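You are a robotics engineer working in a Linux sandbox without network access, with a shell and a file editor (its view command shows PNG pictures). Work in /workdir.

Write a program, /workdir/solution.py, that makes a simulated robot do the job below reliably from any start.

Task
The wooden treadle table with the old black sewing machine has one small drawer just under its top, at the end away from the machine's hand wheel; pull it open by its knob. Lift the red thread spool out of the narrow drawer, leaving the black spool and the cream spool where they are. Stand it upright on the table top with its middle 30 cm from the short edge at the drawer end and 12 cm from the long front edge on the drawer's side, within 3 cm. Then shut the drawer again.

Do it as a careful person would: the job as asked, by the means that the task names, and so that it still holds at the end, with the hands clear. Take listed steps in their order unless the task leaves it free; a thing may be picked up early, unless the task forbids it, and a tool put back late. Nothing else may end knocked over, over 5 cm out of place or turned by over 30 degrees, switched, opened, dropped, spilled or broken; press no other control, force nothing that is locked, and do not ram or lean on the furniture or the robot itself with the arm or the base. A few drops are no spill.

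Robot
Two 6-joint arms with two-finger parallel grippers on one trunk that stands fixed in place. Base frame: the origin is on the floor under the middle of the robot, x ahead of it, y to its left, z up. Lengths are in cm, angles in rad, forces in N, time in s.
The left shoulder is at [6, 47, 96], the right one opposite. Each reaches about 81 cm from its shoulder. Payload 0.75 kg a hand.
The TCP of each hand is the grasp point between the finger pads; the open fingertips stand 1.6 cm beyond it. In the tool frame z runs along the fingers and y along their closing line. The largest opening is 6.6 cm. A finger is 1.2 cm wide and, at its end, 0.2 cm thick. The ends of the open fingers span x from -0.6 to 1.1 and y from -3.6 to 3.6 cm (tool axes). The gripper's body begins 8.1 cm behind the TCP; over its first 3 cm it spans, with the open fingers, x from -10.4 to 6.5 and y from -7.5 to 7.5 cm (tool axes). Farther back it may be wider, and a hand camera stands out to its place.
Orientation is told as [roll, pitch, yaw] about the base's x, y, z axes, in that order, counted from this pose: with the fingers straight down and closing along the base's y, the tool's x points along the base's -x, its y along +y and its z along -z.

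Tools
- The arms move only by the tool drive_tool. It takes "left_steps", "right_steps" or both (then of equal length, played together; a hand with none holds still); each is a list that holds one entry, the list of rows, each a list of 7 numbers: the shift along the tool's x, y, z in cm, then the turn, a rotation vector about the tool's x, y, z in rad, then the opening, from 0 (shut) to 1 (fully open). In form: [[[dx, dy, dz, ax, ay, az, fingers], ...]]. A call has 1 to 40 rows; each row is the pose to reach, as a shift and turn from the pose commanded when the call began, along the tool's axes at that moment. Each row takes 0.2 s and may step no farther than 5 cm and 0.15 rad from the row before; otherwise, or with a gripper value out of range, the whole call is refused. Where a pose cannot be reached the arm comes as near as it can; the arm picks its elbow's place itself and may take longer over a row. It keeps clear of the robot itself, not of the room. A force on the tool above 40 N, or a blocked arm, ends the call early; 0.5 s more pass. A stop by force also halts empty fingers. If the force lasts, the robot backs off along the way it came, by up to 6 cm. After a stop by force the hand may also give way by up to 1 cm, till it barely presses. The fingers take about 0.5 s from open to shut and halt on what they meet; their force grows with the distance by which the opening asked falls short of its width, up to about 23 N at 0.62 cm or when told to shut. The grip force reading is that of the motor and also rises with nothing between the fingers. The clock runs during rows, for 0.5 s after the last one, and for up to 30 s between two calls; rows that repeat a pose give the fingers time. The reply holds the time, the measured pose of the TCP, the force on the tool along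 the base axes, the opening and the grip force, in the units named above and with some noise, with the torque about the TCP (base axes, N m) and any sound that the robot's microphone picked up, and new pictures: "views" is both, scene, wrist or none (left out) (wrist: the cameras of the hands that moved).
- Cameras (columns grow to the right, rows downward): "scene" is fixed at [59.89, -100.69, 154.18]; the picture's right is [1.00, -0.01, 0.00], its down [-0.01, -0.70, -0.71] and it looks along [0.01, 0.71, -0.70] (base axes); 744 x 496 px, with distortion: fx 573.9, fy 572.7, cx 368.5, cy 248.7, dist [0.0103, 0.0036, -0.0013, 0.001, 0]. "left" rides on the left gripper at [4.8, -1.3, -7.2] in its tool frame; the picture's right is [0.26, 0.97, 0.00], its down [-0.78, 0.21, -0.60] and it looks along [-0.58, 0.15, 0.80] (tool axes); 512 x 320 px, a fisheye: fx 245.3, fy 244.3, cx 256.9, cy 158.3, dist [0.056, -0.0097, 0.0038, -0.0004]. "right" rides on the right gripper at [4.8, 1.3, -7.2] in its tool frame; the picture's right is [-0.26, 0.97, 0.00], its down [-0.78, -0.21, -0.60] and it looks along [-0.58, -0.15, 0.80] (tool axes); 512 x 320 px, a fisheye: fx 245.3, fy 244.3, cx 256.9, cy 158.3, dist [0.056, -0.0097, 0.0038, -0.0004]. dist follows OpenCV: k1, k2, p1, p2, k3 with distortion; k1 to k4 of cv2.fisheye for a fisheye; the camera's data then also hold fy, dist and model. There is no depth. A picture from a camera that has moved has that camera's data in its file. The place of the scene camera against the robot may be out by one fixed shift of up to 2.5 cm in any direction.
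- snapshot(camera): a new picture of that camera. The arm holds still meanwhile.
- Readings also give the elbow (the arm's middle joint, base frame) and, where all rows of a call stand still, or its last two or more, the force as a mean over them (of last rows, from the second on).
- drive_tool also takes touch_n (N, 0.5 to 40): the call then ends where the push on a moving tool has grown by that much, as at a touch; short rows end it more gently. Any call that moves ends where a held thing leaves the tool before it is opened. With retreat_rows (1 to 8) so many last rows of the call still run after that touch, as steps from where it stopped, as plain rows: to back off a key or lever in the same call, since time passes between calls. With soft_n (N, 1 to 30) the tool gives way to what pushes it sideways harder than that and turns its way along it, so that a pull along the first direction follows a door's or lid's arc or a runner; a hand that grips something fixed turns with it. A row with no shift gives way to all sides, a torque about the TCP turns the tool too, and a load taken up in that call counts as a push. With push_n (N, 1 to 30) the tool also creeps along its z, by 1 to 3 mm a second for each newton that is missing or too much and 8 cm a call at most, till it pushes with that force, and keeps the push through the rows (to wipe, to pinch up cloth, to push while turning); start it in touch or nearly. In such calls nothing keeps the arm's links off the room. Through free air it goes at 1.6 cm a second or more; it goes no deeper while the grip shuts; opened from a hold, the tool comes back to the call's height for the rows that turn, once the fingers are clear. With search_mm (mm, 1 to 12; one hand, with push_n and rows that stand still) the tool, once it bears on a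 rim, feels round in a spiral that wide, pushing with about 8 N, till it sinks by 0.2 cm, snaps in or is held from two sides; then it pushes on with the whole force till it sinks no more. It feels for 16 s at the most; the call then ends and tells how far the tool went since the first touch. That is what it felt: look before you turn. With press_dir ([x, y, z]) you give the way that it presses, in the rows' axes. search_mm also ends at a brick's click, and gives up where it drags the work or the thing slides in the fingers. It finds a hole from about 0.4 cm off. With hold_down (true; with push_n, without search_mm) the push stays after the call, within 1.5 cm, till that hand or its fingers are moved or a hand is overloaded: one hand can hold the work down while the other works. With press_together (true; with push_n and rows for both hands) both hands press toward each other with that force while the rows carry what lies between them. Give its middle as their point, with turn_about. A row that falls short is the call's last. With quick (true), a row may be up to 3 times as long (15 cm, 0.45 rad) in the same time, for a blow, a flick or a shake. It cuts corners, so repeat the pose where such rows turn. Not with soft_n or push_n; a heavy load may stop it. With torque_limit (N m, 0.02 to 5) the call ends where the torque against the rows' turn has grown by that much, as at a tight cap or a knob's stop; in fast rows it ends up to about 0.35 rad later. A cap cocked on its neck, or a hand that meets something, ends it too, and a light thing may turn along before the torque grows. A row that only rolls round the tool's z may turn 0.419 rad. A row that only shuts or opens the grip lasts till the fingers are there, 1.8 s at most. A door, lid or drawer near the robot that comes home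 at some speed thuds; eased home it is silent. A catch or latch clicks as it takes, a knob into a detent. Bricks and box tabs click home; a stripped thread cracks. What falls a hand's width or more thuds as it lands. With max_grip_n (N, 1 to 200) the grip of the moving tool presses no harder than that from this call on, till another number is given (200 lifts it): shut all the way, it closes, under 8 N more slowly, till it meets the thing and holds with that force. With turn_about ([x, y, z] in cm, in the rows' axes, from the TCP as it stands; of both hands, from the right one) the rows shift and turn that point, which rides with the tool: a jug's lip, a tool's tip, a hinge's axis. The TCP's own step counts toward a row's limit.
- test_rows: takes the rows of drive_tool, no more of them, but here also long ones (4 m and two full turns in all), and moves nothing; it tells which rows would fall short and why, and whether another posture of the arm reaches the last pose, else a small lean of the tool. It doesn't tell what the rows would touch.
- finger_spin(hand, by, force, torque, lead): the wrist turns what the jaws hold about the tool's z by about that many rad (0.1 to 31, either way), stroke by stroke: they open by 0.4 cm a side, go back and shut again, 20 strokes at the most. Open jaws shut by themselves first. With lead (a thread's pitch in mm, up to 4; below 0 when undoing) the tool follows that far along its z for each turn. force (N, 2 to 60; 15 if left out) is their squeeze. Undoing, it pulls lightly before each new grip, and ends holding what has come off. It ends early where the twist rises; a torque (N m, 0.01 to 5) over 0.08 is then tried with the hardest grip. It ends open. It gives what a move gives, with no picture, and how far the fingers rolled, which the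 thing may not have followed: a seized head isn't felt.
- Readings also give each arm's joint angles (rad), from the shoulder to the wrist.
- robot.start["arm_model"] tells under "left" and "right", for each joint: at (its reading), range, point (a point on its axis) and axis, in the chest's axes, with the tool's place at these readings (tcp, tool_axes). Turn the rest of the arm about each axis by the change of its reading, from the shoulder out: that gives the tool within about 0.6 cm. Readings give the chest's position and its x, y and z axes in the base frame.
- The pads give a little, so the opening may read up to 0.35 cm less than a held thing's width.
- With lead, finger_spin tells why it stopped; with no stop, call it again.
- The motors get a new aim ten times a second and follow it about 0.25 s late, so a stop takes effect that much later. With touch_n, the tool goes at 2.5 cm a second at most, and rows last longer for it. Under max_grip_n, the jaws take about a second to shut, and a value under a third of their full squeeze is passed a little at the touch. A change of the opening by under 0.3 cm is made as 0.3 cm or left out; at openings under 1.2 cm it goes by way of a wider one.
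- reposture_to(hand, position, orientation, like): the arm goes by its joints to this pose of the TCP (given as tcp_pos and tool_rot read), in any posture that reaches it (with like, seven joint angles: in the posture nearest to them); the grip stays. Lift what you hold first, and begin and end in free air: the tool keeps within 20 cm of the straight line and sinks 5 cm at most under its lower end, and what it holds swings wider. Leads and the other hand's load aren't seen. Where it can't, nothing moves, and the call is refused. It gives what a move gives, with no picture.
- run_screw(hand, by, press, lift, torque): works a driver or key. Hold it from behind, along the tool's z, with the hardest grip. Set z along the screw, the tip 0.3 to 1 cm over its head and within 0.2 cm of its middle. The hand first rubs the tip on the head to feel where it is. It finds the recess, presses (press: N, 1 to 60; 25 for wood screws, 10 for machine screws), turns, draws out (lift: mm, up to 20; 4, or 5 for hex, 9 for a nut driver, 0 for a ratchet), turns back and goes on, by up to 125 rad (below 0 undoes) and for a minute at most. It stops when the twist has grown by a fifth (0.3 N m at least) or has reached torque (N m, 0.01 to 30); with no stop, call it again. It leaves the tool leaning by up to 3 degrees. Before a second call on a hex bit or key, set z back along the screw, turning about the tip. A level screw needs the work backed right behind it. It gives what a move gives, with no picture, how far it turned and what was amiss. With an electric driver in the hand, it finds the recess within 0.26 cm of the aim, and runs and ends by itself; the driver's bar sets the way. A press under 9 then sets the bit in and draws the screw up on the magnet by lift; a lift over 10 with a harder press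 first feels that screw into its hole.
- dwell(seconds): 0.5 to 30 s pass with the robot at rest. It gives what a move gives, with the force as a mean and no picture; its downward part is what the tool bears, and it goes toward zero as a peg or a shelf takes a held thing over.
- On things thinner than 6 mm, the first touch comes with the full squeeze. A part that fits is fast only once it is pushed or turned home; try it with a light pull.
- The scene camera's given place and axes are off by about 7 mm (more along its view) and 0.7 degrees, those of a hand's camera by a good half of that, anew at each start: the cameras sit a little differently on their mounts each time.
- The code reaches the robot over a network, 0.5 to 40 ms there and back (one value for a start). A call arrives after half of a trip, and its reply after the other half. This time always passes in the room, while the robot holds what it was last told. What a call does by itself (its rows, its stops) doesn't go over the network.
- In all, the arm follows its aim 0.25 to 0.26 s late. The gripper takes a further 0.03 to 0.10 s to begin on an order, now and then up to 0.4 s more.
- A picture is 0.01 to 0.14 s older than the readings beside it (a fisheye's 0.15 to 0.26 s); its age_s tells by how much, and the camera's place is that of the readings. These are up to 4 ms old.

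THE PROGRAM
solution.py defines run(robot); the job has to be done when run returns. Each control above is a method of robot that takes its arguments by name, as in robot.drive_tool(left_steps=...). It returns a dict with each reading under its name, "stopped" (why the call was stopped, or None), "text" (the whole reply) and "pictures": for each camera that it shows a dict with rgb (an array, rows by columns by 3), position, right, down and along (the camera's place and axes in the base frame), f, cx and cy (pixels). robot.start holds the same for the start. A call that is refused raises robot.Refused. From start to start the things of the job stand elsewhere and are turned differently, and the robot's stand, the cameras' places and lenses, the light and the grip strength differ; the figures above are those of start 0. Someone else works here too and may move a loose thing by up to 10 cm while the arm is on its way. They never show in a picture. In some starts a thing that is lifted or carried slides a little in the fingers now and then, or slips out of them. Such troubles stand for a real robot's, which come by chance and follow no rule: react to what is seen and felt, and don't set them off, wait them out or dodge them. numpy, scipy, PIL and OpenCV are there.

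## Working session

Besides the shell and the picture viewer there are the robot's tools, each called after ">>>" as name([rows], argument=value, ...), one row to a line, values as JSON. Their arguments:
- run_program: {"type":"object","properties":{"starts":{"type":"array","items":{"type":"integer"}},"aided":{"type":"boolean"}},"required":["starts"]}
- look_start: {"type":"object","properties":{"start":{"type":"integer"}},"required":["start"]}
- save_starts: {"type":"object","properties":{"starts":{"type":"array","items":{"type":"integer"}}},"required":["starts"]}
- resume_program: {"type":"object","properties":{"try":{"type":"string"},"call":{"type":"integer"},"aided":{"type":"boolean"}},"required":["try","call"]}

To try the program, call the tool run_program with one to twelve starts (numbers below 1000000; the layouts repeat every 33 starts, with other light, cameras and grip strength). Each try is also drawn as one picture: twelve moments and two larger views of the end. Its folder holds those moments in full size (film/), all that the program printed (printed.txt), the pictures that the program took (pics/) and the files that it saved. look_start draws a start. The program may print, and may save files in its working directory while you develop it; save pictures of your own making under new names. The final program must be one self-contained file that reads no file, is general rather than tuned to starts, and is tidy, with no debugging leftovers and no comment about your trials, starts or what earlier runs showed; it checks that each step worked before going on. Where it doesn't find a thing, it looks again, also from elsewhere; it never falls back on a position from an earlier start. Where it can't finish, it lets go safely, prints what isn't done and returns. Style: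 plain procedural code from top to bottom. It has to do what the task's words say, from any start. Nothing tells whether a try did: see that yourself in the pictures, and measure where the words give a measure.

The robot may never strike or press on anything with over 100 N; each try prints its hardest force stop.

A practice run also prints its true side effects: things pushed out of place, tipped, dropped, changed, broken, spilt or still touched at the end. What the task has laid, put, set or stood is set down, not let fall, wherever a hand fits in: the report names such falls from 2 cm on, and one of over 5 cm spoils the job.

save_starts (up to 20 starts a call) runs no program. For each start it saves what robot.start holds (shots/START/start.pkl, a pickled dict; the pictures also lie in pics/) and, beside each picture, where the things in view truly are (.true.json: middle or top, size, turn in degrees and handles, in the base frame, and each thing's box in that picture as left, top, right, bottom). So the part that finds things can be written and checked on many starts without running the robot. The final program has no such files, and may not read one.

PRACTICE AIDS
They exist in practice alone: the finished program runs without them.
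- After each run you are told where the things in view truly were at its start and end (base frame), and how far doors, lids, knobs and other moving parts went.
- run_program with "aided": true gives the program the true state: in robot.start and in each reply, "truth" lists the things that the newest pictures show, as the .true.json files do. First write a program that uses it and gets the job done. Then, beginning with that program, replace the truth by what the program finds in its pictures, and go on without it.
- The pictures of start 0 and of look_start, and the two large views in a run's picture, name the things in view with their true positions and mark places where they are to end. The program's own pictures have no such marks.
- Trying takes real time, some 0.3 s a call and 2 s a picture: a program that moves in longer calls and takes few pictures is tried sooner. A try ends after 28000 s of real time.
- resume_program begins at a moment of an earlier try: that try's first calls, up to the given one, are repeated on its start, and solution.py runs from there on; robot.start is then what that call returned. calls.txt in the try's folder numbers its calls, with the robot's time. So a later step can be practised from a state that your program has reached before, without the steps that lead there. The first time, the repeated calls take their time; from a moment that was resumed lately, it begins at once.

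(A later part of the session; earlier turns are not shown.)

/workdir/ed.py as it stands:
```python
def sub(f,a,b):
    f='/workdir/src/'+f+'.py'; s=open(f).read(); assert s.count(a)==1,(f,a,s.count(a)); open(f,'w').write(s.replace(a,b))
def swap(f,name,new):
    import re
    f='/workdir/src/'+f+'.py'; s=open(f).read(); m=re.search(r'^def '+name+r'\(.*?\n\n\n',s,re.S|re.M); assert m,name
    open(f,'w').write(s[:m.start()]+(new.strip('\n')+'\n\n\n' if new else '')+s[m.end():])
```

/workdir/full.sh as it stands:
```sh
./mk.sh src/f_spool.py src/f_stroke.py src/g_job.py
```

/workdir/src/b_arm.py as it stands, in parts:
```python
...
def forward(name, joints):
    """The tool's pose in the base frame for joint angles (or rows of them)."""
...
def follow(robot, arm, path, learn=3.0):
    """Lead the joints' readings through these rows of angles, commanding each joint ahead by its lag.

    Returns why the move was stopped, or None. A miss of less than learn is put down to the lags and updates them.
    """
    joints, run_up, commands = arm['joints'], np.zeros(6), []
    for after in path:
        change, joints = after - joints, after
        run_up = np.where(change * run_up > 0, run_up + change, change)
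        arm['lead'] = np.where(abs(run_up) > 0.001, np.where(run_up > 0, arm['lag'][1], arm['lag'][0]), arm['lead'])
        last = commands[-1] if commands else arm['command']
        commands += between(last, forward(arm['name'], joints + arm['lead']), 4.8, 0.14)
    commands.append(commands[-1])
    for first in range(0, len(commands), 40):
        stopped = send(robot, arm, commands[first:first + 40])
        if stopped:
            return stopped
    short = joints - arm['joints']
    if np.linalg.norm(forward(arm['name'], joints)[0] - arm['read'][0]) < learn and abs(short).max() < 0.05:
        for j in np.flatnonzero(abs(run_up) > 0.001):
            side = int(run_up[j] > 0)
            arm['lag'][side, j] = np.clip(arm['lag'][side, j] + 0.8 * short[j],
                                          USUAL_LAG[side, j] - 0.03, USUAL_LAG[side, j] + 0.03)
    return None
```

View /workdir/runs/030_start30/film.png

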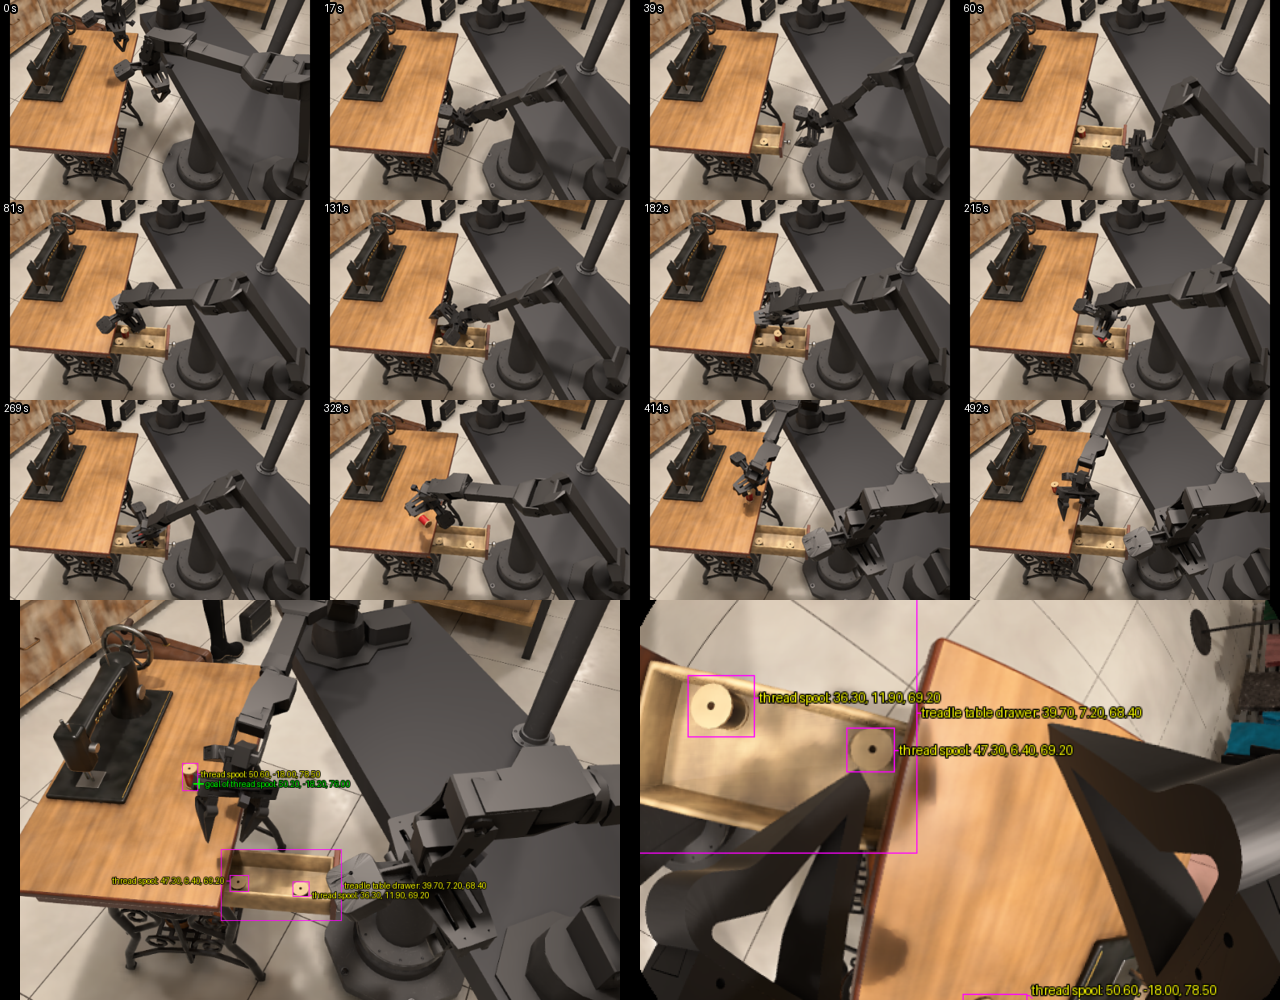

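```bash
cd /workdir; grep -E "^\[(8[5-9]|9[0-9]|10[7-9]|11[0-9])\]" runs/030_start30/notes.txt | cut -c1-200
```

```text
[86] look right x [0.03, 0.01, 0.03, 0.06, -0.1, 0.05, 0.0] share 0.4000000059604645 sd [0.14, 0.32, 0.29] pulled 22.5 chi 0.06
[86] red again [5.48, -26.17, 2.5, -0.03, -0.14, 37.32, 1.0]
[91] look right x [0.01, 0.0, -0.01, 0.07, 0.03, -0.04, -0.0] share 0.33000001311302185 sd [0.13, 0.33, 0.34] pulled 22.5 chi 0.03
[91] red again [5.55, -26.18, 2.5, 0.07, -0.01, 37.36, 1.0]
[92]   feel [5.21, -26.06, 7.23] [-0.06, -0.01, -0.74] [-2.6, -1.0, 4.2] 
[93]   feel [5.35, -26.14, 6.75] [-0.02, 0.11, 0.0] [18.7, 23.9, -4.7] 
[94]   feel [5.49, -26.21, 6.26] [-0.19, -0.15, -0.56] [-5.6, -8.0, 2.9] 
[95]   feel [5.33, -26.33, 5.17] [-0.06, -0.17, -0.43] [3.1, 4.3, 5.6] 
[96]   feel [5.37, -26.3, 4.63] [-0.13, -0.32, -0.77] [-15.5, -19.0, 3.4] 
[96] pinched 5.41
[98] vantage [-7.0, -22.0, 17.0] seen 0.78 ease 4.07 swing 0.92 z [0.32, 0.44, -0.84]
[98] path right [0.23, -18.44, 12.91] lack 0.0 rows 13
[109] look right x [0.02, 0.0, -0.06, 0.1, 0.06, 0.07, -0.0] share 0.9300000071525574 sd [0.07, 0.26, 0.24] pulled 22.5 chi 0.13
[109] red again [5.51, -26.1, 2.5, -0.02, -0.24, 28.9, 0.92]
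[110]   feel [5.52, -26.07, 6.96] [-0.06, -0.23, -0.05] [1.7, 4.9, 4.9] 
[111]   feel [5.54, -26.09, 6.37] [-0.05, -0.13, -0.27] [-13.3, -21.9, 4.2] 
[112]   feel [5.55, -26.11, 5.78] [-0.05, -0.01, -0.0] [3.4, 3.3, 4.6] 
[113]   feel [5.56, -26.13, 5.19] [-0.04, -0.03, -0.05] [-10.1, -13.2, 5.0] 
[114]   feel [5.58, -26.15, 4.59] [0.05, 0.01, 0.11] [-8.5, -11.4, 5.6] 
[115]   feel [5.59, -26.17, 4.0] [0.03, 0.02, -0.23] [0.7, 3.0, 4.2] 
[116]   feel [5.61, -26.19, 3.41] [0.01, 0.0, 0.02] [1.9, 4.0, 5.6] 
[117]   feel [5.62, -26.21, 2.82] [0.01, -0.06, -0.11] [3.1, 5.1, 3.2] 
[118] TRUE at grip [5.35, -25.97, 2.5, 0.0, -76.0] tip [6.47, -26.75, 1.39] low [8.24, -23.64, 1.38]
[119] pinched 2.9
```

```bash
cd /workdir; cat > p3.py <<'EOF'
from ed import *
sub('b_arm','''    Returns why the move was stopped, or None. A miss of less than learn is put down to the lags and updates them.
''','''    Returns why the move was stopped, or None. A miss of less than learn, or a joint that goes too far,
    is put down to the lags and updates them.
''')
sub('b_arm','''    if np.linalg.norm(forward(arm['name'], joints)[0] - arm['read'][0]) < learn and abs(short).max() < 0.05:
        for j in np.flatnonzero(abs(run_up) > 0.001):
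''','''    lagging = (np.linalg.norm(forward(arm['name'], joints)[0] - arm['read'][0]) < learn) | (short * run_up < 0)
    if learn and abs(short).max() < 0.05:
        for j in np.flatnonzero(lagging & (abs(run_up) > 0.001)):
''')
EOF
PYTHONPATH=. python3 p3.py; ./full.sh
```

```text
(no output)
```

>>> run_program(starts=[12,4,16,22,23,17,1,14], aided=true)

```text
start 12: the program ran to its end; ended at 871 s after 403 calls; force stops 0; side effects: none; picture: runs/031_start12/film.png
truly, at the start (base frame, cm): treadle table drawer middle [59.1, 5.8, 68.4], slid to 0.0 (shut 0.0, open 22.5); treadle table top top [75.5, -16.5, 76.0], turned -70.0 degrees
truly, at the end (base frame, cm): treadle table drawer middle [59.1, 5.8, 68.4], slid to -0.0 (shut 0.0, open 22.5); thread spool middle [63.3, -12.5, 78.5], turned 30.0 degrees; treadle table top top [75.5, -16.5, 76.0], turned -70.0 degrees
truly, parts that move: treadle table drawer slides from 0 (shut) to 225 (open) mm: 0 at the start, 0 to 225 on the way, -0 at the end; old sewing machine hand wheel turns from 0 (shut) to 360 (open) degrees: -0 at the start, -0 to -0 on the way, -0 at the end
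Done: the red spool stands at its place and the drawer is shut.

start 4: the program ran to its end; ended at 1598 s after 735 calls; force stops 0; side effects: none; picture: runs/031_start4/film.png
truly, at the start (base frame, cm): treadle table drawer middle [60.1, -2.3, 68.4], slid to 0.0 (shut 0.0, open 22.5); treadle table top top [55.9, -29.7, 76.0], turned -115.0 degrees; old sewing machine hand wheel middle [56.9, -54.6, 89.2], turned to -0.0 degrees (shut 0.0, open 360.0)
truly, at the end (base frame, cm): treadle table drawer middle [39.7, 7.2, 68.4], slid to 22.5 (shut 0.0, open 22.5); thread spool middle [55.1, 3.3, 69.2], turned 80.0 degrees; treadle table top top [55.9, -29.7, 76.0], turned -115.0 degrees; old sewing machine hand wheel middle [56.9, -54.6, 89.2], turned to -0.0 degrees (shut 0.0, open 360.0)
truly, parts that move: treadle table drawer slides from 0 (shut) to 225 (open) mm: 0 at the start, 0 to 225 on the way, 225 at the end; old sewing machine hand wheel turns from 0 (shut) to 360 (open) degrees: -0 at the start, -0 to -0 on the way, -0 at the end
Stopped because the red spool did not get to its place. Not done: stand the red spool at its place; shut the drawer.

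start 16: the program ran to its end; ended at 186 s after 84 calls; force stops 1, the hardest at 40 N; side effects: old spool was dragged, not carried; picture: runs/031_start16/film.png
truly, at the start (base frame, cm): treadle table drawer middle [59.1, 5.8, 68.4], slid to 0.0 (shut 0.0, open 22.5); treadle table top top [75.5, -16.5, 76.0], turned -70.0 degrees
truly, at the end (base frame, cm): treadle table drawer middle [38.0, -1.8, 68.4], slid to 22.5 (shut 0.0, open 22.5); thread spool middle [49.7, 5.2, 69.2], turned -99.0 degrees; treadle table top top [75.5, -16.5, 76.0], turned -70.0 degrees
truly, parts that move: treadle table drawer slides from 0 (shut) to 225 (open) mm: 0 at the start, 0 to 225 on the way, 225 at the end
Stopped because there is no room to take the red spool. Not done: stand the red spool at its place; shut the drawer.

start 22: the program ran to its end; ended at 111 s after 55 calls; force stops 0; side effects: old spool was dragged, not carried; picture: runs/031_start22/film.png
truly, at the start (base frame, cm): treadle table drawer middle [59.1, 5.8, 68.4], slid to 0.0 (shut 0.0, open 22.5); treadle table top top [75.5, -16.5, 76.0], turned -70.0 degrees
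truly, at the end (base frame, cm): treadle table drawer middle [38.0, -1.9, 68.4], slid to 22.5 (shut 0.0, open 22.5); treadle table top top [75.5, -16.5, 76.0], turned -70.0 degrees
truly, parts that move: treadle table drawer slides from 0 (shut) to 225 (open) mm: 0 at the start, 0 to 225 on the way, 225 at the end
Stopped because there is no room to take the red spool. Not done: stand the red spool at its place; shut the drawer.

start 23: the program ran to its end; ended at 680 s after 315 calls; force stops 0; side effects: none; picture: runs/031_start23/film.png
truly, at the start (base frame, cm): treadle table drawer middle [60.1, -2.3, 68.4], slid to 0.0 (shut 0.0, open 22.5); treadle table top top [55.9, -29.7, 76.0], turned -115.0 degrees; old sewing machine hand wheel middle [56.9, -54.6, 89.2], turned to -0.0 degrees (shut 0.0, open 360.0)
truly, at the end (base frame, cm): treadle table drawer middle [60.1, -2.3, 68.4], slid to -0.0 (shut 0.0, open 22.5); thread spool middle [50.5, -18.5, 78.5], turned 140.0 degrees; treadle table top top [55.9, -29.7, 76.0], turned -115.0 degrees; old sewing machine hand wheel middle [56.9, -54.6, 89.2], turned to -0.0 degrees (shut 0.0, open 360.0)
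truly, parts that move: treadle table drawer slides from 0 (shut) to 225 (open) mm: 0 at the start, 0 to 224.5 on the way, -0 at the end; old sewing machine hand wheel turns from 0 (shut) to 360 (open) degrees: -0 at the start, -0 to -0 on the way, -0 at the end
Done: the red spool stands at its place and the drawer is shut.

start 17: the program ran to its end; ended at 614 s after 291 calls; force stops 1, the hardest at 40 N; side effects: none; picture: runs/031_start17/film.png
truly, at the start (base frame, cm): treadle table drawer middle [59.1, 10.8, 68.4], slid to 0.0 (shut 0.0, open 22.5); treadle table top top [75.5, -11.5, 76.0], turned -70.0 degrees
truly, at the end (base frame, cm): treadle table drawer middle [59.1, 10.8, 68.4], slid to 0.0 (shut 0.0, open 22.5); thread spool middle [63.9, -7.5, 78.5], turned 35.0 degrees; treadle table top top [75.5, -11.5, 76.0], turned -70.0 degrees
truly, parts that move: treadle table drawer slides from 0 (shut) to 225 (open) mm: 0 at the start, 0 to 225 on the way, 0 at the end; old sewing machine hand wheel turns from 0 (shut) to 360 (open) degrees: -0 at the start, -0 to -0 on the way, -0 at the end
Stopped because the drawer did not go all the way. Not done: shut the drawer.

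start 1: the program ran to its end; ended at 437 s after 222 calls; force stops 0; side effects: none; picture: runs/031_start1/film.png
truly, at the start (base frame, cm): treadle table drawer middle [59.1, 5.9, 68.4], slid to 0.0 (shut 0.0, open 22.5); treadle table top top [75.5, -16.5, 76.0], turned -70.0 degrees
truly, at the end (base frame, cm): treadle table drawer middle [59.1, 5.9, 68.4], slid to -0.0 (shut 0.0, open 22.5); thread spool middle [63.8, -11.7, 78.5], turned 16.0 degrees; treadle table top top [75.5, -16.5, 76.0], turned -70.0 degrees
truly, parts that move: treadle table drawer slides from 0 (shut) to 225 (open) mm: 0 at the start, 0 to 225 on the way, -0 at the end; old sewing machine hand wheel turns from 0 (shut) to 360 (open) degrees: -0 at the start, -0 to -0 on the way, -0 at the end
Done: the red spool stands at its place and the drawer is shut.

start 14: the program ran to its end; ended at 330 s after 167 calls; force stops 1, the hardest at 40 N; side effects: none; picture: runs/031_start14/film.png
truly, at the start (base frame, cm): treadle table drawer middle [60.1, -2.3, 68.4], slid to 0.0 (shut 0.0, open 22.5); treadle table top top [55.9, -29.7, 76.0], turned -115.0 degrees
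truly, at the end (base frame, cm): treadle table drawer middle [60.1, -2.3, 68.4], slid to -0.0 (shut 0.0, open 22.5); thread spool middle [50.9, -18.3, 78.5], turned 175.0 degrees; treadle table top top [55.9, -29.7, 76.0], turned -115.0 degrees; old sewing machine hand wheel middle [56.9, -54.6, 89.2], turned to -0.0 degrees (shut 0.0, open 360.0)
truly, parts that move: treadle table drawer slides from 0 (shut) to 225 (open) mm: 0 at the start, 0 to 225 on the way, -0 at the end; old sewing machine hand wheel turns from 0 (shut) to 360 (open) degrees: -0 at the start, -0 to -0 on the way, -0 at the end
Done: the red spool stands at its place and the drawer is shut.
```

```bash
cd /workdir; for s in 16 22; do echo "== $s"; grep -vE "feel|path|vantage|slid " runs/031_start$s/notes.txt | cut -c1-210; done
```

```text
== 16
[2] slide plan right 7.5 (45, 9, 1.07)
[5] look right x [-0.08, 1.94, 0.11, -0.5, -1.54, 0.64, 0.06] share 0.88 sd [0.16, 0.41, 0.27] pulled 0.06 chi 1.43
[7] look right x [-0.06, 0.48, -0.15, -0.48, -0.4, -0.02, 0.01] share 0.82 sd [0.1, 0.21, 0.2] pulled 0.08 chi 1.33
[7] slide plan right 10.04 (40, 0, 0.99)
[9] look right x [-0.02, -0.02, 0.06, -0.23, 0.7, 0.35, 0.0] share 0.69 sd [0.17, 0.17, 0.15] pulled 0.08 chi 1.27
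[11] look right x [-0.01, -0.01, 0.04, -0.17, 0.5, 0.07, 0.0] share 0.7 sd [0.18, 0.16, 0.14] pulled 0.08 chi 0.73
[13] at knob [-0.0, 0.07, -0.02, 0.0, -0.0, 0.0]
[14] knob 2.11 [0.03, 0.04, -0.09, 0.0, 0.0, 0.0]
[25] look right x [0.03, -0.03, -0.07, 0.03, 0.3, 0.19, 0.14] share 0.72 sd [0.23, 0.17, 0.13] pulled 10.12 chi 0.53
[25] slide plan right 22.5 (20, 63, 1.39)
[25] slide plan right 22.5 (20, 63, 1.39)
[28] look right x [-0.15, 0.13, -0.07, 0.26, 0.23, -0.0, -0.08] share 0.75 sd [0.23, 0.1, 0.12] pulled 10.04 chi 0.79
[30] at knob [0.16, -0.08, -0.02, 0.01, 0.0, -0.0]
[31] knob 2.14 [0.12, 0.04, 0.04, 0.01, 0.0, 0.0]
[44] look right x [0.09, -0.02, -0.15, 0.09, -0.0, -0.15, 0.14] share 0.69 sd [0.24, 0.07, 0.09] pulled 22.64 chi 0.61
[46] look right x [-0.02, -0.03, -0.02, -0.25, -0.47, 0.04, -0.09] share 0.88 sd [0.1, 0.09, 0.06] pulled 22.56 chi 1.07
[48] look right x [-0.03, -0.04, -0.11, -0.08, -0.06, -0.12, 0.05] share 0.85 sd [0.12, 0.09, 0.08] pulled 22.6 chi 0.45
[50] look right x [-0.18, -0.04, -0.09, -0.07, -0.09, 0.17, 0.01] share 0.86 sd [0.18, 0.08, 0.05] pulled 22.61 chi 0.76
[50] standing [-1.19, -8.42, 48.48, -3.75] [-13.14, -8.48, 46.3, -1.05] [4.82, -8.89, 20.96, 17.15]
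[50] red in drawer [4.82, -8.89, -6.8, 0.0, 0.0, 1.0, 20.96, 17.15] [5.2, -8.98, -7.7, 1.0, -0.05, 0.0, 19.14, 19.83]
[50] mark
[50] coax plan left 8 -2.74 room -0.79 ease 0.83 worth 0.31 end [3.43, 2.46] [-8.19, 54.98, -90.0, 1.01, 0.47, 14.78, 9.28, 1.39]
[50] coax plan left 8 -2.72 room -0.78 ease 0.69 worth 0.25 end [3.18, 2.33] [-9.09, 51.29, 90.0, 1.15, 0.46, 10.6, 14.56, 1.65]
[50] coax plan left 9 -2.02 room -0.01 ease 0.4 worth -1.75 end [4.02, 2.97] [-6.75, 52.65, -93.52, 0.7, 0.0, 0.8, 0.79, 12.28, -16.7]
[50] coax plan left 9 -1.57 room -0.03 ease 0.4 worth -1.22 end [4.02, 2.97] [-8.82, 52.72, 85.26, 0.73, 0.08, 0.8, 0.79, 21.61, 1.68]
[50] coax plan right 8 -2.18 room -0.79 ease 0.52 worth 0.29 end [-2.01, -1.45] [17.53, 55.27, -90.0, 0.9, 0.5, 4.86, 12.45, 7.89]
[50] coax plan right 8 -2.2 room -0.81 ease 0.44 worth 0.35 end [-1.87, -1.71] [38.15, 52.53, 90.0, 0.91, 0.55, 4.82, -6.02, 7.9]
[50] coax plan right 9 0.13 room 0.16 ease 1.1 worth -0.03 end [3.95, 2.97] [14.27, 60.88, -104.29, 1.29, 0.77, 0.87, 0.4, 25.27, 0.91]
[50] coax plan right 9 0.16 room 0.15 ease 0.87 worth 0.05 end [3.95, 2.97] [7.63, 61.62, 72.81, 1.31, 0.58, 0.87, 0.68, 14.04, -12.86]
[50] coax choice right 0.15 0.58 [7.63, 61.62, 72.81, 1.31, 0.58, 0.87, 0.68, 14.04, -12.86]
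[53] look right x [-0.03, 0.02, 0.1, 0.32, -0.82, -0.08, 0.0] share 0.87 sd [0.18, 0.08, 0.13] pulled 22.61 chi 1.97
[53] red again [4.8, -8.79, -6.8, -0.02, 0.1, 9.49, 0.58]
[55] look right x [-0.04, 0.15, -0.02, -0.06, 0.6, -0.35, 0.0] share 0.71 sd [0.17, 0.09, 0.09] pulled 22.62 chi 2.2
[55] red again [4.78, -8.86, -6.8, -0.02, -0.07, 11.64, 0.62]
[66] TRUE beside [4.99, -8.87, -6.8, 0.0, -99.0] tip [6.65, -10.15, -2.48] low [5.19, -11.41, -5.5]
[67]   pressed [0.3, -1.01, -0.03] [-2.3, -2.2, 0.1]
[68] TRUE pressed [4.93, -8.74, -6.8, 0.0, -99.0] tip [7.14, -9.71, -2.64] low [5.64, -10.98, -5.63]
[69]   dragged [0.62, -1.03, 0.19] [16.4, 13.3, -17.4]
[70] TRUE dragged [4.93, -8.74, -6.8, 0.0, -99.0] tip [6.58, -9.72, -2.41] low [5.11, -11.03, -5.4]
[71]   dragged [0.66, -0.97, 0.52] [14.4, 12.2, -14.3]
[72] TRUE dragged [4.93, -8.74, -6.8, 0.0, -99.0] tip [5.76, -9.61, -2.07] low [4.31, -10.91, -5.08]
[75] TRUE out [-1.28, -9.14, -6.8, 0.0, -112.0] tip [-1.26, -9.44, 1.74] low [-2.66, -10.72, -1.29]
[78] look right x [0.06, -0.05, 0.1, -0.1, -0.32, -0.01, -0.04] share 0.85 sd [0.1, 0.1, 0.06] pulled 22.58 chi 0.7
[80] look right x [-0.0, -0.07, -0.12, -0.1, -0.02, 0.0, 0.02] share 0.87 sd [0.11, 0.09, 0.08] pulled 22.6 chi 0.44
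[82] look right x [-0.16, -0.02, -0.05, 0.05, -0.04, 0.07, 0.0] share 0.87 sd [0.15, 0.07, 0.05] pulled 22.6 chi 0.52
[82] standing [-1.39, -9.05, 67.44, -3.75] [-13.14, -8.45, 45.82, -0.75] [5.22, -8.62, 15.54, 17.39]
[82] red in drawer [5.22, -8.62, -6.8, 0.0, 0.0, 1.0, 15.54, 17.39] [4.84, -8.86, -7.7, 1.0, 0.05, 0.0, 18.29, 19.22]
[82] mark
== 22
[2] slide plan right 7.5 (45, 0, 1.02)
[5] look right x [-0.19, 1.22, 0.9, 2.86, -0.61, -1.89, 0.07] share 0.9 sd [0.12, 0.4, 0.3] pulled 0.07 chi 2.5
[7] look right x [-0.04, 0.24, -0.3, 0.02, 0.47, 0.35, 0.0] share 0.78 sd [0.11, 0.25, 0.2] pulled 0.08 chi 1.48
[7] slide plan right 10.04 (40, 0, 0.99)
[9] look right x [0.22, -0.21, -0.16, -0.4, 0.81, 0.45, -0.0] share 0.82 sd [0.13, 0.15, 0.12] pulled 0.08 chi 3.29
[11] look right x [0.21, -0.03, 0.06, -0.29, 0.45, 0.45, 0.0] share 0.69 sd [0.14, 0.14, 0.13] pulled 0.08 chi 2.11
[13] look right x [0.15, -0.1, -0.13, 0.01, 0.36, 0.18, 0.0] share 0.74 sd [0.14, 0.14, 0.12] pulled 0.08 chi 1.15
[15] at knob [-0.04, 0.02, -0.03, 0.0, -0.0, 0.0]
[16] knob 2.16 [0.02, 0.06, 0.03, 0.0, -0.0, 0.0]
[27] look right x [-0.04, 0.23, -0.1, 0.05, 0.12, 0.35, -0.01] share 0.82 sd [0.22, 0.16, 0.12] pulled 9.97 chi 1.28
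[27] slide plan right 22.5 (15, 63, 1.03)
[27] slide plan right 22.5 (15, 63, 1.03)
[29] look right x [-0.12, 0.26, -0.04, 0.16, -0.15, -0.48, -0.08] share 0.71 sd [0.21, 0.08, 0.12] pulled 9.89 chi 1.35
[31] at knob [0.0, 0.04, 0.07, -0.0, 0.0, 0.0]
[32] knob 2.12 [0.03, -0.01, -0.04, -0.0, 0.0, -0.0]
[47] look right x [0.02, 0.28, -0.13, 0.06, -0.59, -0.56, 0.04] share 0.73 sd [0.23, 0.06, 0.09] pulled 22.54 chi 1.85
[49] look right x [-0.14, -0.17, 0.07, 0.15, -0.62, -0.08, 0.01] share 0.86 sd [0.1, 0.09, 0.06] pulled 22.55 chi 2.05
[51] look right x [-0.09, 0.05, 0.02, 0.08, 0.1, -0.41, 0.02] share 0.89 sd [0.13, 0.09, 0.08] pulled 22.57 chi 0.81
[53] look right x [-0.26, -0.01, -0.03, -0.11, 0.4, 0.1, 0.01] share 0.88 sd [0.18, 0.07, 0.04] pulled 22.58 chi 1.48
[53] standing [-10.07, -12.9, 42.16, -0.3] [6.15, -9.15, 29.4, 25.23] [1.9, -12.87, 41.44, -3.15]
[53] red in drawer [6.15, -9.15, -6.8, 0.0, 0.0, 1.0, 29.4, 25.23] [6.16, -9.15, -6.8, 0.0, 0.0, 1.0, 29.39, 25.19]
[53] mark
[53] coax plan left 8 -2.15 room -0.79 ease 0.98 worth 0.31 end [-1.83, 2.23] [-9.91, 55.19, -90.0, 0.93, 0.49, 4.27, 9.9, 7.98]
[53] coax plan left 8 -2.01 room -0.76 ease 1.08 worth 0.33 end [-1.8, 2.95] [-13.9, 42.74, 90.0, 0.93, 0.54, 5.57, 8.75, 7.98]
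[53] coax plan left 9 -2.78 room -0.18 ease 0.47 worth -1.75 end [5.33, 2.97] [-7.1, 58.42, -99.03, 0.78, 0.05, 0.82, 0.17, 23.86, -18.81]
[53] coax plan left 9 -2.21 room -0.33 ease 0.4 worth -0.61 end [5.28, 2.97] [-9.01, 59.5, 77.2, 0.79, 0.34, 0.86, 0.78, 17.34, -1.26]
[53] coax plan right 8 -2.87 room -0.8 ease 0.15 worth 0.07 end [-1.28, 1.74] [21.06, 55.98, -90.0, 0.56, 0.56, 4.22, -17.28, 7.44]
[53] coax plan right 8 -2.77 room -0.8 ease 0.34 worth -0.11 end [-1.71, 1.79] [18.6, 58.43, 90.0, 0.37, 0.55, 34.29, -15.37, 7.87]
[53] coax plan right 9 -2.24 room -0.46 ease 0.55 worth -0.12 end [5.31, 2.97] [11.39, 55.81, -95.74, 1.06, 0.68, 0.84, 0.78, 21.28, -0.18]
[53] coax plan right 9 -2.28 room -0.38 ease 0.81 worth -0.54 end [5.29, 2.97] [13.77, 58.69, 85.19, 0.85, 0.67, 0.86, 0.15, 15.47, 13.26]
[53] coax choice left -0.76 7.52 [-13.9, 42.74, 90.0, 0.93, 0.54, 5.57, 8.75, 7.98]
```

```bash
cd /workdir; echo "== 17"; grep -vE "feel|path|vantage" runs/031_start17/notes.txt | tail -75 | cut -c1-170
```

```text
== 17
[177] look right x [-0.42, -0.2, 0.03, -0.51, 0.93, 0.23, -0.0] share 0.3700000047683716 sd [0.19, 0.13, 0.12] pulled 22.5 chi 6.84
[177] red again [-10.83, -12.99, -6.8, -0.63, 0.04, 21.34, 0.71]
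[184] TRUE at grip [-10.19, -13.14, -6.8, 0.0, 108.0] tip [-10.59, -12.59, -5.88] low [-14.17, -12.59, -5.9]
[185] pinched 3.06
[188] in hand [1.08, 0.0, 2.21] [-0.55, -0.0, -0.84] [0.18, 0.07, -0.25, -0.0] 33.39 [31.94]
[188] stand plan [12.0, -30.0] [0.52, 0.17, -0.84] ease 0.94 axis [-0.0, -0.0, 1.0]
[189] carried [11.71, -30.26, 3.03] 3.06 None
[190] TRUE carried [12.16, -30.11, 3.0, 2.0, 36.0] tip [12.31, -30.14, 3.84] low [13.41, -33.55, 3.83]
[191] in hand [1.25, 0.07, 1.95] [-0.54, 0.0, -0.84] [0.02, -0.05, -0.1, -0.02] 35.84 [33.59]
[191] stand plan [12.0, -30.0] [0.5, 0.16, -0.85] ease 0.61 axis [-0.0, 0.0, 1.0]
[195] TRUE set [12.31, -30.27, 2.5, 0.0, 35.0] tip [12.4, -30.21, 3.22] low [11.3, -26.8, 3.22]
[200] look right x [0.05, 0.05, 0.15, 0.28, -0.69, 0.11, 0.0] share 0.98 sd [0.1, 0.15, 0.16] pulled 22.5 chi 1.66
[202] look right x [0.1, 0.06, -0.03, 0.21, -0.05, 0.31, -0.0] share 0.93 sd [0.07, 0.12, 0.1] pulled 22.49 chi 0.83
[202] red on top [12.58, -30.54, 2.5, 0.0, 0.0, 1.0, 70.21, 30.38]
[202] mark
[202] slide plan right 12.5 (15, 63, 1.15)
[202] slide plan right 12.5 (15, 63, 1.15)
[204] look right x [0.17, 0.01, -0.03, -0.12, 0.17, -0.12, 0.0] share 0.65 sd [0.07, 0.05, 0.09] pulled 22.49 chi 0.69
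[206] at knob [-0.12, 0.01, -0.07, -0.0, 0.0, 0.0]
[207] knob 2.12 [-0.09, 0.05, -0.05, -0.0, 0.0, 0.0]
[208]   slid 0.8 0.38 2.12 [-11.0, -15.6, 15.4] 
[209]   slid 9.22 8.8 2.12 [-13.2, -17.4, 15.2] 
[210]   slid 9.52 9.01 2.12 [-12.5, -15.7, 15.3] 
[211]   slid 9.82 9.38 2.12 [-10.1, -14.8, 15.1] 
[212]   slid 10.12 9.74 2.12 [-13.7, -17.0, 15.6] 
[217] look right x [0.05, 0.03, -0.11, -0.05, 0.13, -0.24, 0.16] share 0.6 sd [0.21, 0.07, 0.1] pulled 12.92 chi 0.69
[217] slide plan right 2.87 (35, 9, 1.01)
[217] slide plan right 2.87 (35, 9, 1.01)
[219] look right x [0.04, 0.17, 0.11, -0.03, 0.11, -0.14, -0.01] share 0.79 sd [0.19, 0.08, 0.06] pulled 12.91 chi 0.83
[221] at knob [-0.02, 0.02, 0.0, -0.0, -0.0, 0.01]
[222] knob 2.12 [0.06, 0.11, 0.04, -0.0, -0.0, 0.01]
[223]   slid 0.8 0.6 2.12 [-8.4, -19.5, 14.0] 
[224]   slid 9.04 8.9 2.12 [-12.4, -22.0, 13.7] 
[225]   slid 9.34 9.13 2.12 [-12.7, -21.4, 13.2] 
[226]   slid 9.64 9.56 2.12 [-11.7, -23.5, 13.3] 
[227]   slid 9.94 9.85 2.12 [-12.1, -23.0, 14.0] 
[232] look right x [-0.03, -0.01, -0.05, -0.11, 0.12, 0.1, -0.02] share 0.59 sd [0.22, 0.11, 0.11] pulled 3.03 chi 0.13
[232] slide plan left 0.0 (50, -18, 0.94)
[235] look left x [-0.01, 0.05, 0.05, 0.24, -0.2, -0.12, -0.03] share 0.94 sd [0.12, 0.17, 0.21] pulled 3.01 chi 0.54
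[237] look left x [0.01, -0.03, 0.07, -0.35, -0.13, 0.14, 0.05] share 0.84 sd [0.16, 0.15, 0.18] pulled 3.06 chi 0.75
[237] slide plan left 0.0 (45, -18, 0.89)
[239] look left x [0.09, 0.04, 0.03, -0.19, 0.24, 0.3, 0.01] share 0.68 sd [0.13, 0.11, 0.12] pulled 3.07 chi 0.65
[241] at knob [0.18, 0.03, 0.06, 0.0, -0.0, -0.0]
[242] knob 2.07 [0.18, 0.06, -0.01, 0.01, -0.0, -0.0]
[243]   slid 0.8 0.13 1.91 [-13.2, 13.0, 12.2] 
[244]   slid 2.54 1.7 1.9 [-14.5, 11.6, 11.8] 
[245]   slid 2.84 2.06 1.9 [-16.2, 15.1, 13.7] 
[246]   slid 3.14 2.39 1.9 [-16.3, 14.4, 13.5] 
[247]   slid 3.44 2.77 1.9 [-15.7, 14.3, 12.3] 
[248]   slid 3.74 3.05 1.9 [-15.2, 14.4, 12.1] 
[249]   slid 4.04 3.11 1.9 [-19.4, 16.1, 15.3] 
[254] look left x [0.17, -0.02, -0.11, 0.08, 0.56, -0.25, 0.52] share 0.77 sd [0.23, 0.11, 0.11] pulled 0.52 chi 3.86
[254] slide plan left 0.0 (50, -18, 0.94)
[254] slide plan left 0.0 (50, -18, 0.94)
[256] look left x [0.08, 0.03, -0.08, 0.02, 0.59, -0.09, 0.09] share 0.64 sd [0.22, 0.11, 0.12] pulled 0.61 chi 1.63
[258] at knob [-0.16, -0.05, 0.14, 0.0, -0.0, -0.0]
[259] knob 2.13 [-0.18, 0.04, -0.03, 0.0, 0.0, 0.0]
[260]   slid 0.8 0.11 2.13 [-20.2, 15.8, 17.5] 
[261]   slid 1.1 0.12 2.15 [-26.8, 21.2, 20.6] 
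[266] look left x [0.12, -0.05, -0.04, -0.24, 0.55, 0.12, 0.24] share 0.79 sd [0.24, 0.11, 0.11] pulled 0.73 chi 1.81
[266] slide plan left 0.0 (50, -18, 0.92)
[266] slide plan left 0.0 (50, -18, 0.92)
[268] look left x [0.06, -0.04, -0.0, -0.23, 0.49, 0.08, 0.05] share 0.68 sd [0.23, 0.11, 0.12] pulled 0.78 chi 1.08
[270] at knob [0.16, -0.12, 0.08, -0.01, 0.0, -0.0]
[271] knob 2.13 [0.16, -0.0, -0.05, -0.0, 0.0, 0.0]
[272]   slid 0.8 0.01 2.13 [-20.7, 18.5, 16.7] 
[273]   slid 1.1 0.01 2.13 [-22.2, 14.9, 17.6] 
[278] look left x [0.05, -0.05, -0.03, -0.29, 0.43, 0.08, 0.1] share 0.68 sd [0.24, 0.11, 0.12] pulled 0.88 chi 1.0
[278] slide plan left 0.0 (50, -18, 0.91)
[278] slide plan left 0.0 (50, -18, 0.91)
[280] look left x [-0.05, 0.05, -0.03, 0.01, 0.47, 0.03, -0.01] share 0.65 sd [0.24, 0.11, 0.13] pulled 0.86 chi 0.83
[282] at knob [0.01, 0.09, -0.02, 0.0, -0.0, -0.01]
[283] knob 2.13 [0.03, 0.02, 0.03, -0.0, -0.0, -0.01]
[284]   slid 0.8 -0.02 2.13 [-2.6, 0.8, 1.1] stopped in row 4 (left hand): the force on the tool passed i
[289] look left x [-0.04, -0.05, 0.06, -0.15, 0.32, 0.16, -0.08] share 0.69 sd [0.25, 0.11, 0.13] pulled 0.8 chi 0.57
```

```bash
cd /workdir; grep -E "coax choice|TRUE (beside|out|at)|pressed \[|standing|pinch|STOP|SHORT" runs/031_start4/notes.txt | grep -v "TRUE pressed" | cut -c1-170 | head -120
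```

```text
[47] standing [-7.55, -13.83, 54.54, -0.0] [5.7, -8.42, 29.23, 28.14] [4.68, -13.8, 14.52, -5.61]
[47] coax choice left 0.26 0.76 [-4.38, 60.77, 102.02, 1.27, 0.25, 0.8, 0.18, 11.33, -8.76]
[63] TRUE beside tip [7.0, -11.52, -2.58] low [5.36, -10.66, -5.64]
[64]   pressed [-0.39, -0.39, -0.35] [9.4, -13.6, -10.6]
[72] TRUE out [-7.61, -13.8, -6.8, 0.0, -135.0] tip [-1.31, -9.95, 0.63] low [-3.0, -9.06, -2.4]
[78] standing [-7.59, -13.83, 48.27, -0.18] [5.44, -8.61, 31.58, 29.55] [4.58, -13.83, 15.03, -4.67]
[78] coax choice left 0.24 0.68 [-4.59, 60.33, 101.36, 1.25, 0.25, 0.8, 0.16, 14.86, -18.67]
[94] TRUE beside tip [7.46, -11.68, -2.39] low [5.77, -10.85, -5.43]
[95]   pressed [-0.14, -0.24, -0.26] [10.5, -14.6, -11.9]
[103] TRUE out [-7.61, -13.8, -6.8, 0.0, -135.0] tip [-0.59, -9.08, 1.48] low [-2.26, -8.24, -1.57]
[109] standing [-7.59, -13.77, 46.68, -0.22] [6.57, -8.17, 21.19, 23.02] [4.73, -13.86, 8.24, -5.45]
[109] coax choice left 0.29 0.88 [3.18, 60.1, -91.54, 1.27, 0.41, 0.84, 0.24, 15.75, -13.67]
[128] TRUE beside tip [8.84, -10.55, -2.47] low [7.08, -10.76, -5.58]
[129]   pressed [-0.26, -0.3, -0.47] [8.6, -13.7, -14.2]
[137] TRUE out [-7.61, -13.8, -6.8, 0.0, -135.0] tip [-0.78, -9.54, 2.0] low [-2.56, -9.74, -1.11]
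[144] standing [-7.55, -13.8, 47.89, -0.01] [6.52, -8.42, 26.09, 24.42] [4.58, -13.8, 17.4, -5.12]
[144] coax choice left 0.13 0.82 [4.01, 59.25, -87.69, 1.25, 0.38, 0.83, 0.15, 15.33, -5.31]
[163] TRUE beside tip [8.64, -11.04, -2.56] low [6.82, -11.01, -5.64]
[164]   pressed [-0.27, -0.24, -0.36] [9.5, -15.1, -13.0]
[172] TRUE out [-7.61, -13.8, -6.8, 0.0, -135.0] tip [-1.14, -10.3, 1.75] low [-2.99, -10.27, -1.31]
[179] standing [-7.62, -13.81, 45.22, -0.15] [6.87, -8.53, 23.86, 22.92] [4.66, -13.88, 17.26, -4.84]
[179] coax choice left 0.07 0.77 [4.8, 59.57, -84.36, 1.24, 0.39, 0.84, 0.16, 14.62, -17.64]
[198] TRUE beside tip [9.04, -11.13, -2.57] low [7.2, -10.94, -5.64]
[199]   pressed [-0.16, -0.21, -0.35] [10.8, -15.1, -13.9]
[207] TRUE out [-7.61, -13.8, -6.8, 0.0, -135.0] tip [-0.72, -9.35, 1.77] low [-2.55, -9.13, -1.3]
[214] standing [-7.6, -13.8, 48.57, -0.15] [5.65, -8.3, 16.41, 16.25] [4.67, -13.96, 20.84, -4.67]
[214] coax choice left 0.38 0.9 [2.43, 59.91, -96.79, 1.28, 0.44, 0.86, 0.26, 22.16, -14.54]
[231] TRUE beside tip [7.87, -10.31, -2.52] low [6.1, -10.82, -5.59]
[232]   pressed [-0.11, 0.07, -0.33] [10.2, -12.8, -14.5]
[240] TRUE out [-7.61, -13.8, -6.8, 0.0, -135.0] tip [-0.65, -9.22, 2.44] low [-2.39, -9.71, -0.65]
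[247] standing [-7.6, -13.83, 48.53, -0.26] [6.91, -8.58, 18.56, 21.83] [5.31, -14.05, 5.79, -4.36]
[247] coax choice left 0.2 0.78 [2.91, 61.85, -91.62, 1.25, 0.43, 0.85, 0.15, 12.59, -13.72]
[267] TRUE beside tip [9.25, -10.93, -2.35] low [7.57, -11.13, -5.51]
[268]   pressed [-0.18, -0.3, -0.29] [9.4, -15.2, -14.4]
[276] TRUE out [-7.61, -13.8, -6.8, 0.0, -135.0] tip [-0.93, -9.32, 1.96] low [-2.59, -9.51, -1.2]
[283] standing [-7.56, -13.8, 51.58, 0.06] [6.91, -8.46, 18.51, 20.6] [4.89, -13.95, 17.02, -4.64]
[283] coax choice left 0.18 0.8 [4.1, 59.61, -87.5, 1.25, 0.39, 0.83, 0.15, 13.93, -4.81]
[302] TRUE beside tip [9.11, -11.16, -2.35] low [7.29, -11.13, -5.43]
[303]   pressed [-0.17, -0.23, -0.34] [10.7, -14.6, -13.7]
[311] TRUE out [-7.61, -13.8, -6.8, 0.0, -135.0] tip [-0.9, -10.84, 1.99] low [-2.71, -10.81, -1.1]
[318] standing [-7.62, -13.8, 48.32, -0.29] [5.78, -8.46, 15.13, 12.52] [4.98, -14.0, 17.52, -4.65]
[318] coax choice left 0.4 0.89 [2.68, 62.29, -92.1, 1.26, 0.43, 0.86, 0.3, 18.39, -1.44]
[337] TRUE beside tip [8.93, -10.62, -2.44] low [7.27, -10.83, -5.61]
[338]   pressed [-0.17, -0.33, -0.35] [9.4, -15.8, -14.0]
[346] TRUE out [-7.74, -13.76, -6.8, 0.0, -134.0] tip [-1.04, -10.85, 2.31] low [-2.7, -11.06, -0.86]
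[353] standing [-7.74, -13.83, 47.45, -0.3] [6.61, -8.48, 16.05, 21.02] [4.97, -13.94, 14.83, -4.26]
[353] coax choice left 0.2 0.8 [3.55, 59.54, -91.05, 1.26, 0.41, 0.84, 0.16, 9.11, -12.45]
[372] TRUE beside tip [8.77, -10.68, -2.52] low [6.97, -10.86, -5.62]
[373]   pressed [-0.21, -0.35, -0.4] [10.1, -14.9, -13.7]
[381] TRUE out [-7.74, -13.76, -6.8, 0.0, -134.0] tip [-0.97, -9.42, 1.26] low [-2.78, -9.58, -1.82]
[388] standing [-7.74, -13.86, 49.59, -0.3] [6.84, -8.49, 19.89, 22.39] [5.35, -13.86, 7.27, -3.97]
[388] coax choice left 0.15 0.8 [3.0, 60.88, -92.04, 1.25, 0.42, 0.85, 0.16, 20.75, -15.9]
[407] TRUE beside tip [9.01, -10.76, -2.44] low [7.29, -10.99, -5.57]
[408]   pressed [-0.17, -0.37, -0.44] [10.8, -14.6, -13.9]
[416] TRUE out [-7.74, -13.76, -6.8, 0.0, -134.0] tip [-0.49, -9.11, 2.8] low [-2.22, -9.34, -0.33]
[423] standing [-7.72, -13.8, 48.28, -0.2] [6.63, -8.53, 21.0, 22.36] [5.07, -14.01, 10.82, -4.48]
[423] coax choice left 0.24 0.77 [3.58, 59.09, -91.02, 1.25, 0.41, 0.84, 0.15, 10.06, -13.53]
[442] TRUE beside tip [8.91, -10.88, -2.4] low [7.08, -11.06, -5.47]
[443]   pressed [-0.26, -0.23, -0.35] [9.0, -15.1, -14.7]
[451] TRUE out [-7.74, -13.76, -6.8, 0.0, -134.0] tip [-0.96, -9.35, 1.18] low [-2.8, -9.53, -1.89]
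[458] standing [-7.72, -13.83, 47.83, -0.3] [6.56, -8.49, 20.77, 21.4] [4.97, -13.98, 16.19, -4.52]
[458] coax choice left 0.23 0.81 [4.0, 59.11, -90.75, 1.25, 0.42, 0.86, 0.15, 9.6, -4.99]
[477] TRUE beside tip [8.82, -10.92, -2.53] low [6.99, -11.09, -5.6]
[478]   pressed [-0.21, -0.11, -0.4] [10.1, -14.4, -13.5]
[486] TRUE out [-7.74, -13.76, -6.8, 0.0, -134.0] tip [-1.05, -10.47, 1.42] low [-2.88, -10.65, -1.66]
[493] standing [-7.71, -13.8, 48.44, -0.21] [7.08, -8.46, 17.95, 21.18] [4.97, -13.98, 16.86, -5.09]
[493] coax choice left 0.19 0.81 [3.33, 61.04, -89.62, 1.25, 0.4, 0.84, 0.16, 16.42, -10.55]
[512] TRUE beside tip [9.01, -10.98, -2.39] low [7.28, -11.08, -5.52]
[513]   pressed [-0.19, -0.22, -0.38] [9.2, -15.2, -12.8]
[521] TRUE out [-7.74, -13.76, -6.8, 0.0, -134.0] tip [-0.99, -9.89, 2.15] low [-2.73, -9.97, -0.98]
[528] standing [-7.71, -13.83, 48.79, -0.29] [6.86, -8.37, 17.26, 19.96] [4.97, -13.94, 14.93, -4.75]
[528] coax choice left 0.25 0.88 [2.82, 62.22, -91.56, 1.25, 0.43, 0.86, 0.15, 11.0, -1.3]
[547] TRUE beside tip [9.01, -10.66, -2.54] low [7.34, -10.86, -5.7]
[548]   pressed [-0.26, -0.28, -0.53] [9.5, -15.8, -14.2]
[556] TRUE out [-8.24, -13.88, -6.8, 0.0, -131.0] tip [-1.18, -10.73, 1.57] low [-2.84, -10.92, -1.6]
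[563] standing [-8.21, -13.92, 48.8, -0.23] [6.7, -8.49, 21.68, 22.92] [4.98, -14.01, 13.3, -4.65]
[563] coax choice left 0.25 0.78 [3.63, 59.45, -90.2, 1.23, 0.4, 0.83, 0.15, 12.47, -9.1]
[582] TRUE beside tip [8.92, -10.95, -2.36] low [7.1, -11.08, -5.44]
[583]   pressed [-0.22, -0.09, -0.37] [9.9, -14.0, -12.6]
[591] TRUE out [-8.24, -13.88, -6.8, 0.0, -131.0] tip [-1.07, -9.95, 1.62] low [-2.88, -10.06, -1.47]
[598] standing [-8.24, -13.92, 50.11, -0.3] [6.78, -8.48, 17.58, 19.6] [4.98, -13.99, 18.01, -4.57]
[598] coax choice left 0.15 0.78 [3.44, 62.23, -86.92, 1.26, 0.4, 0.85, 0.15, 13.7, -7.41]
[618] TRUE beside tip [9.26, -11.17, -2.26] low [7.58, -11.07, -5.43]
[619]   pressed [-0.22, -0.28, -0.46] [10.4, -15.0, -14.3]
[627] TRUE out [-8.24, -13.88, -6.8, 0.0, -131.0] tip [-1.0, -10.36, 2.11] low [-2.66, -10.28, -1.06]
[634] standing [-8.21, -13.93, 49.38, -0.26] [7.16, -8.55, 18.92, 20.73] [4.98, -13.99, 17.35, -4.74]
[634] coax choice left 0.12 0.75 [3.68, 60.73, -88.34, 1.35, 0.4, 0.84, 0.15, 16.87, -12.22]
[653] TRUE beside tip [9.3, -11.14, -2.57] low [7.55, -11.15, -5.7]
[654]   pressed [-0.33, -0.32, -0.34] [9.3, -15.4, -14.2]
[662] TRUE out [-8.24, -13.88, -6.8, 0.0, -131.0] tip [-1.0, -9.7, 2.13] low [-2.76, -9.71, -0.99]
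[669] standing [-8.24, -13.89, 48.35, -0.3] [6.87, -8.08, 19.03, 22.86] [4.98, -14.04, 15.7, -4.99]
[669] coax choice left 0.41 0.9 [3.2, 62.25, -91.54, 1.26, 0.44, 0.87, 0.39, 13.42, -15.51]
[688] TRUE beside tip [9.06, -10.49, -2.34] low [7.4, -10.69, -5.5]
[689]   pressed [-0.35, -0.15, -0.61] [10.3, -14.7, -15.2]
[697] TRUE out [-8.24, -13.88, -6.8, 0.0, -131.0] tip [-1.01, -9.16, 1.76] low [-2.66, -9.35, -1.41]
[704] standing [-8.21, -13.93, 49.98, -0.3] [7.11, -8.52, 19.72, 21.32] [4.98, -14.01, 17.38, -4.48]
[704] coax choice left 0.17 0.78 [3.83, 60.74, -88.15, 1.26, 0.41, 0.85, 0.15, 20.83, -19.13]
[723] TRUE beside tip [9.23, -11.16, -2.54] low [7.48, -11.15, -5.66]
[724]   pressed [-0.22, -0.4, -0.36] [8.6, -16.5, -13.7]
[732] TRUE out [-8.24, -13.88, -6.8, 0.0, -131.0] tip [-0.5, -8.87, 2.7] low [-2.24, -8.88, -0.43]
```

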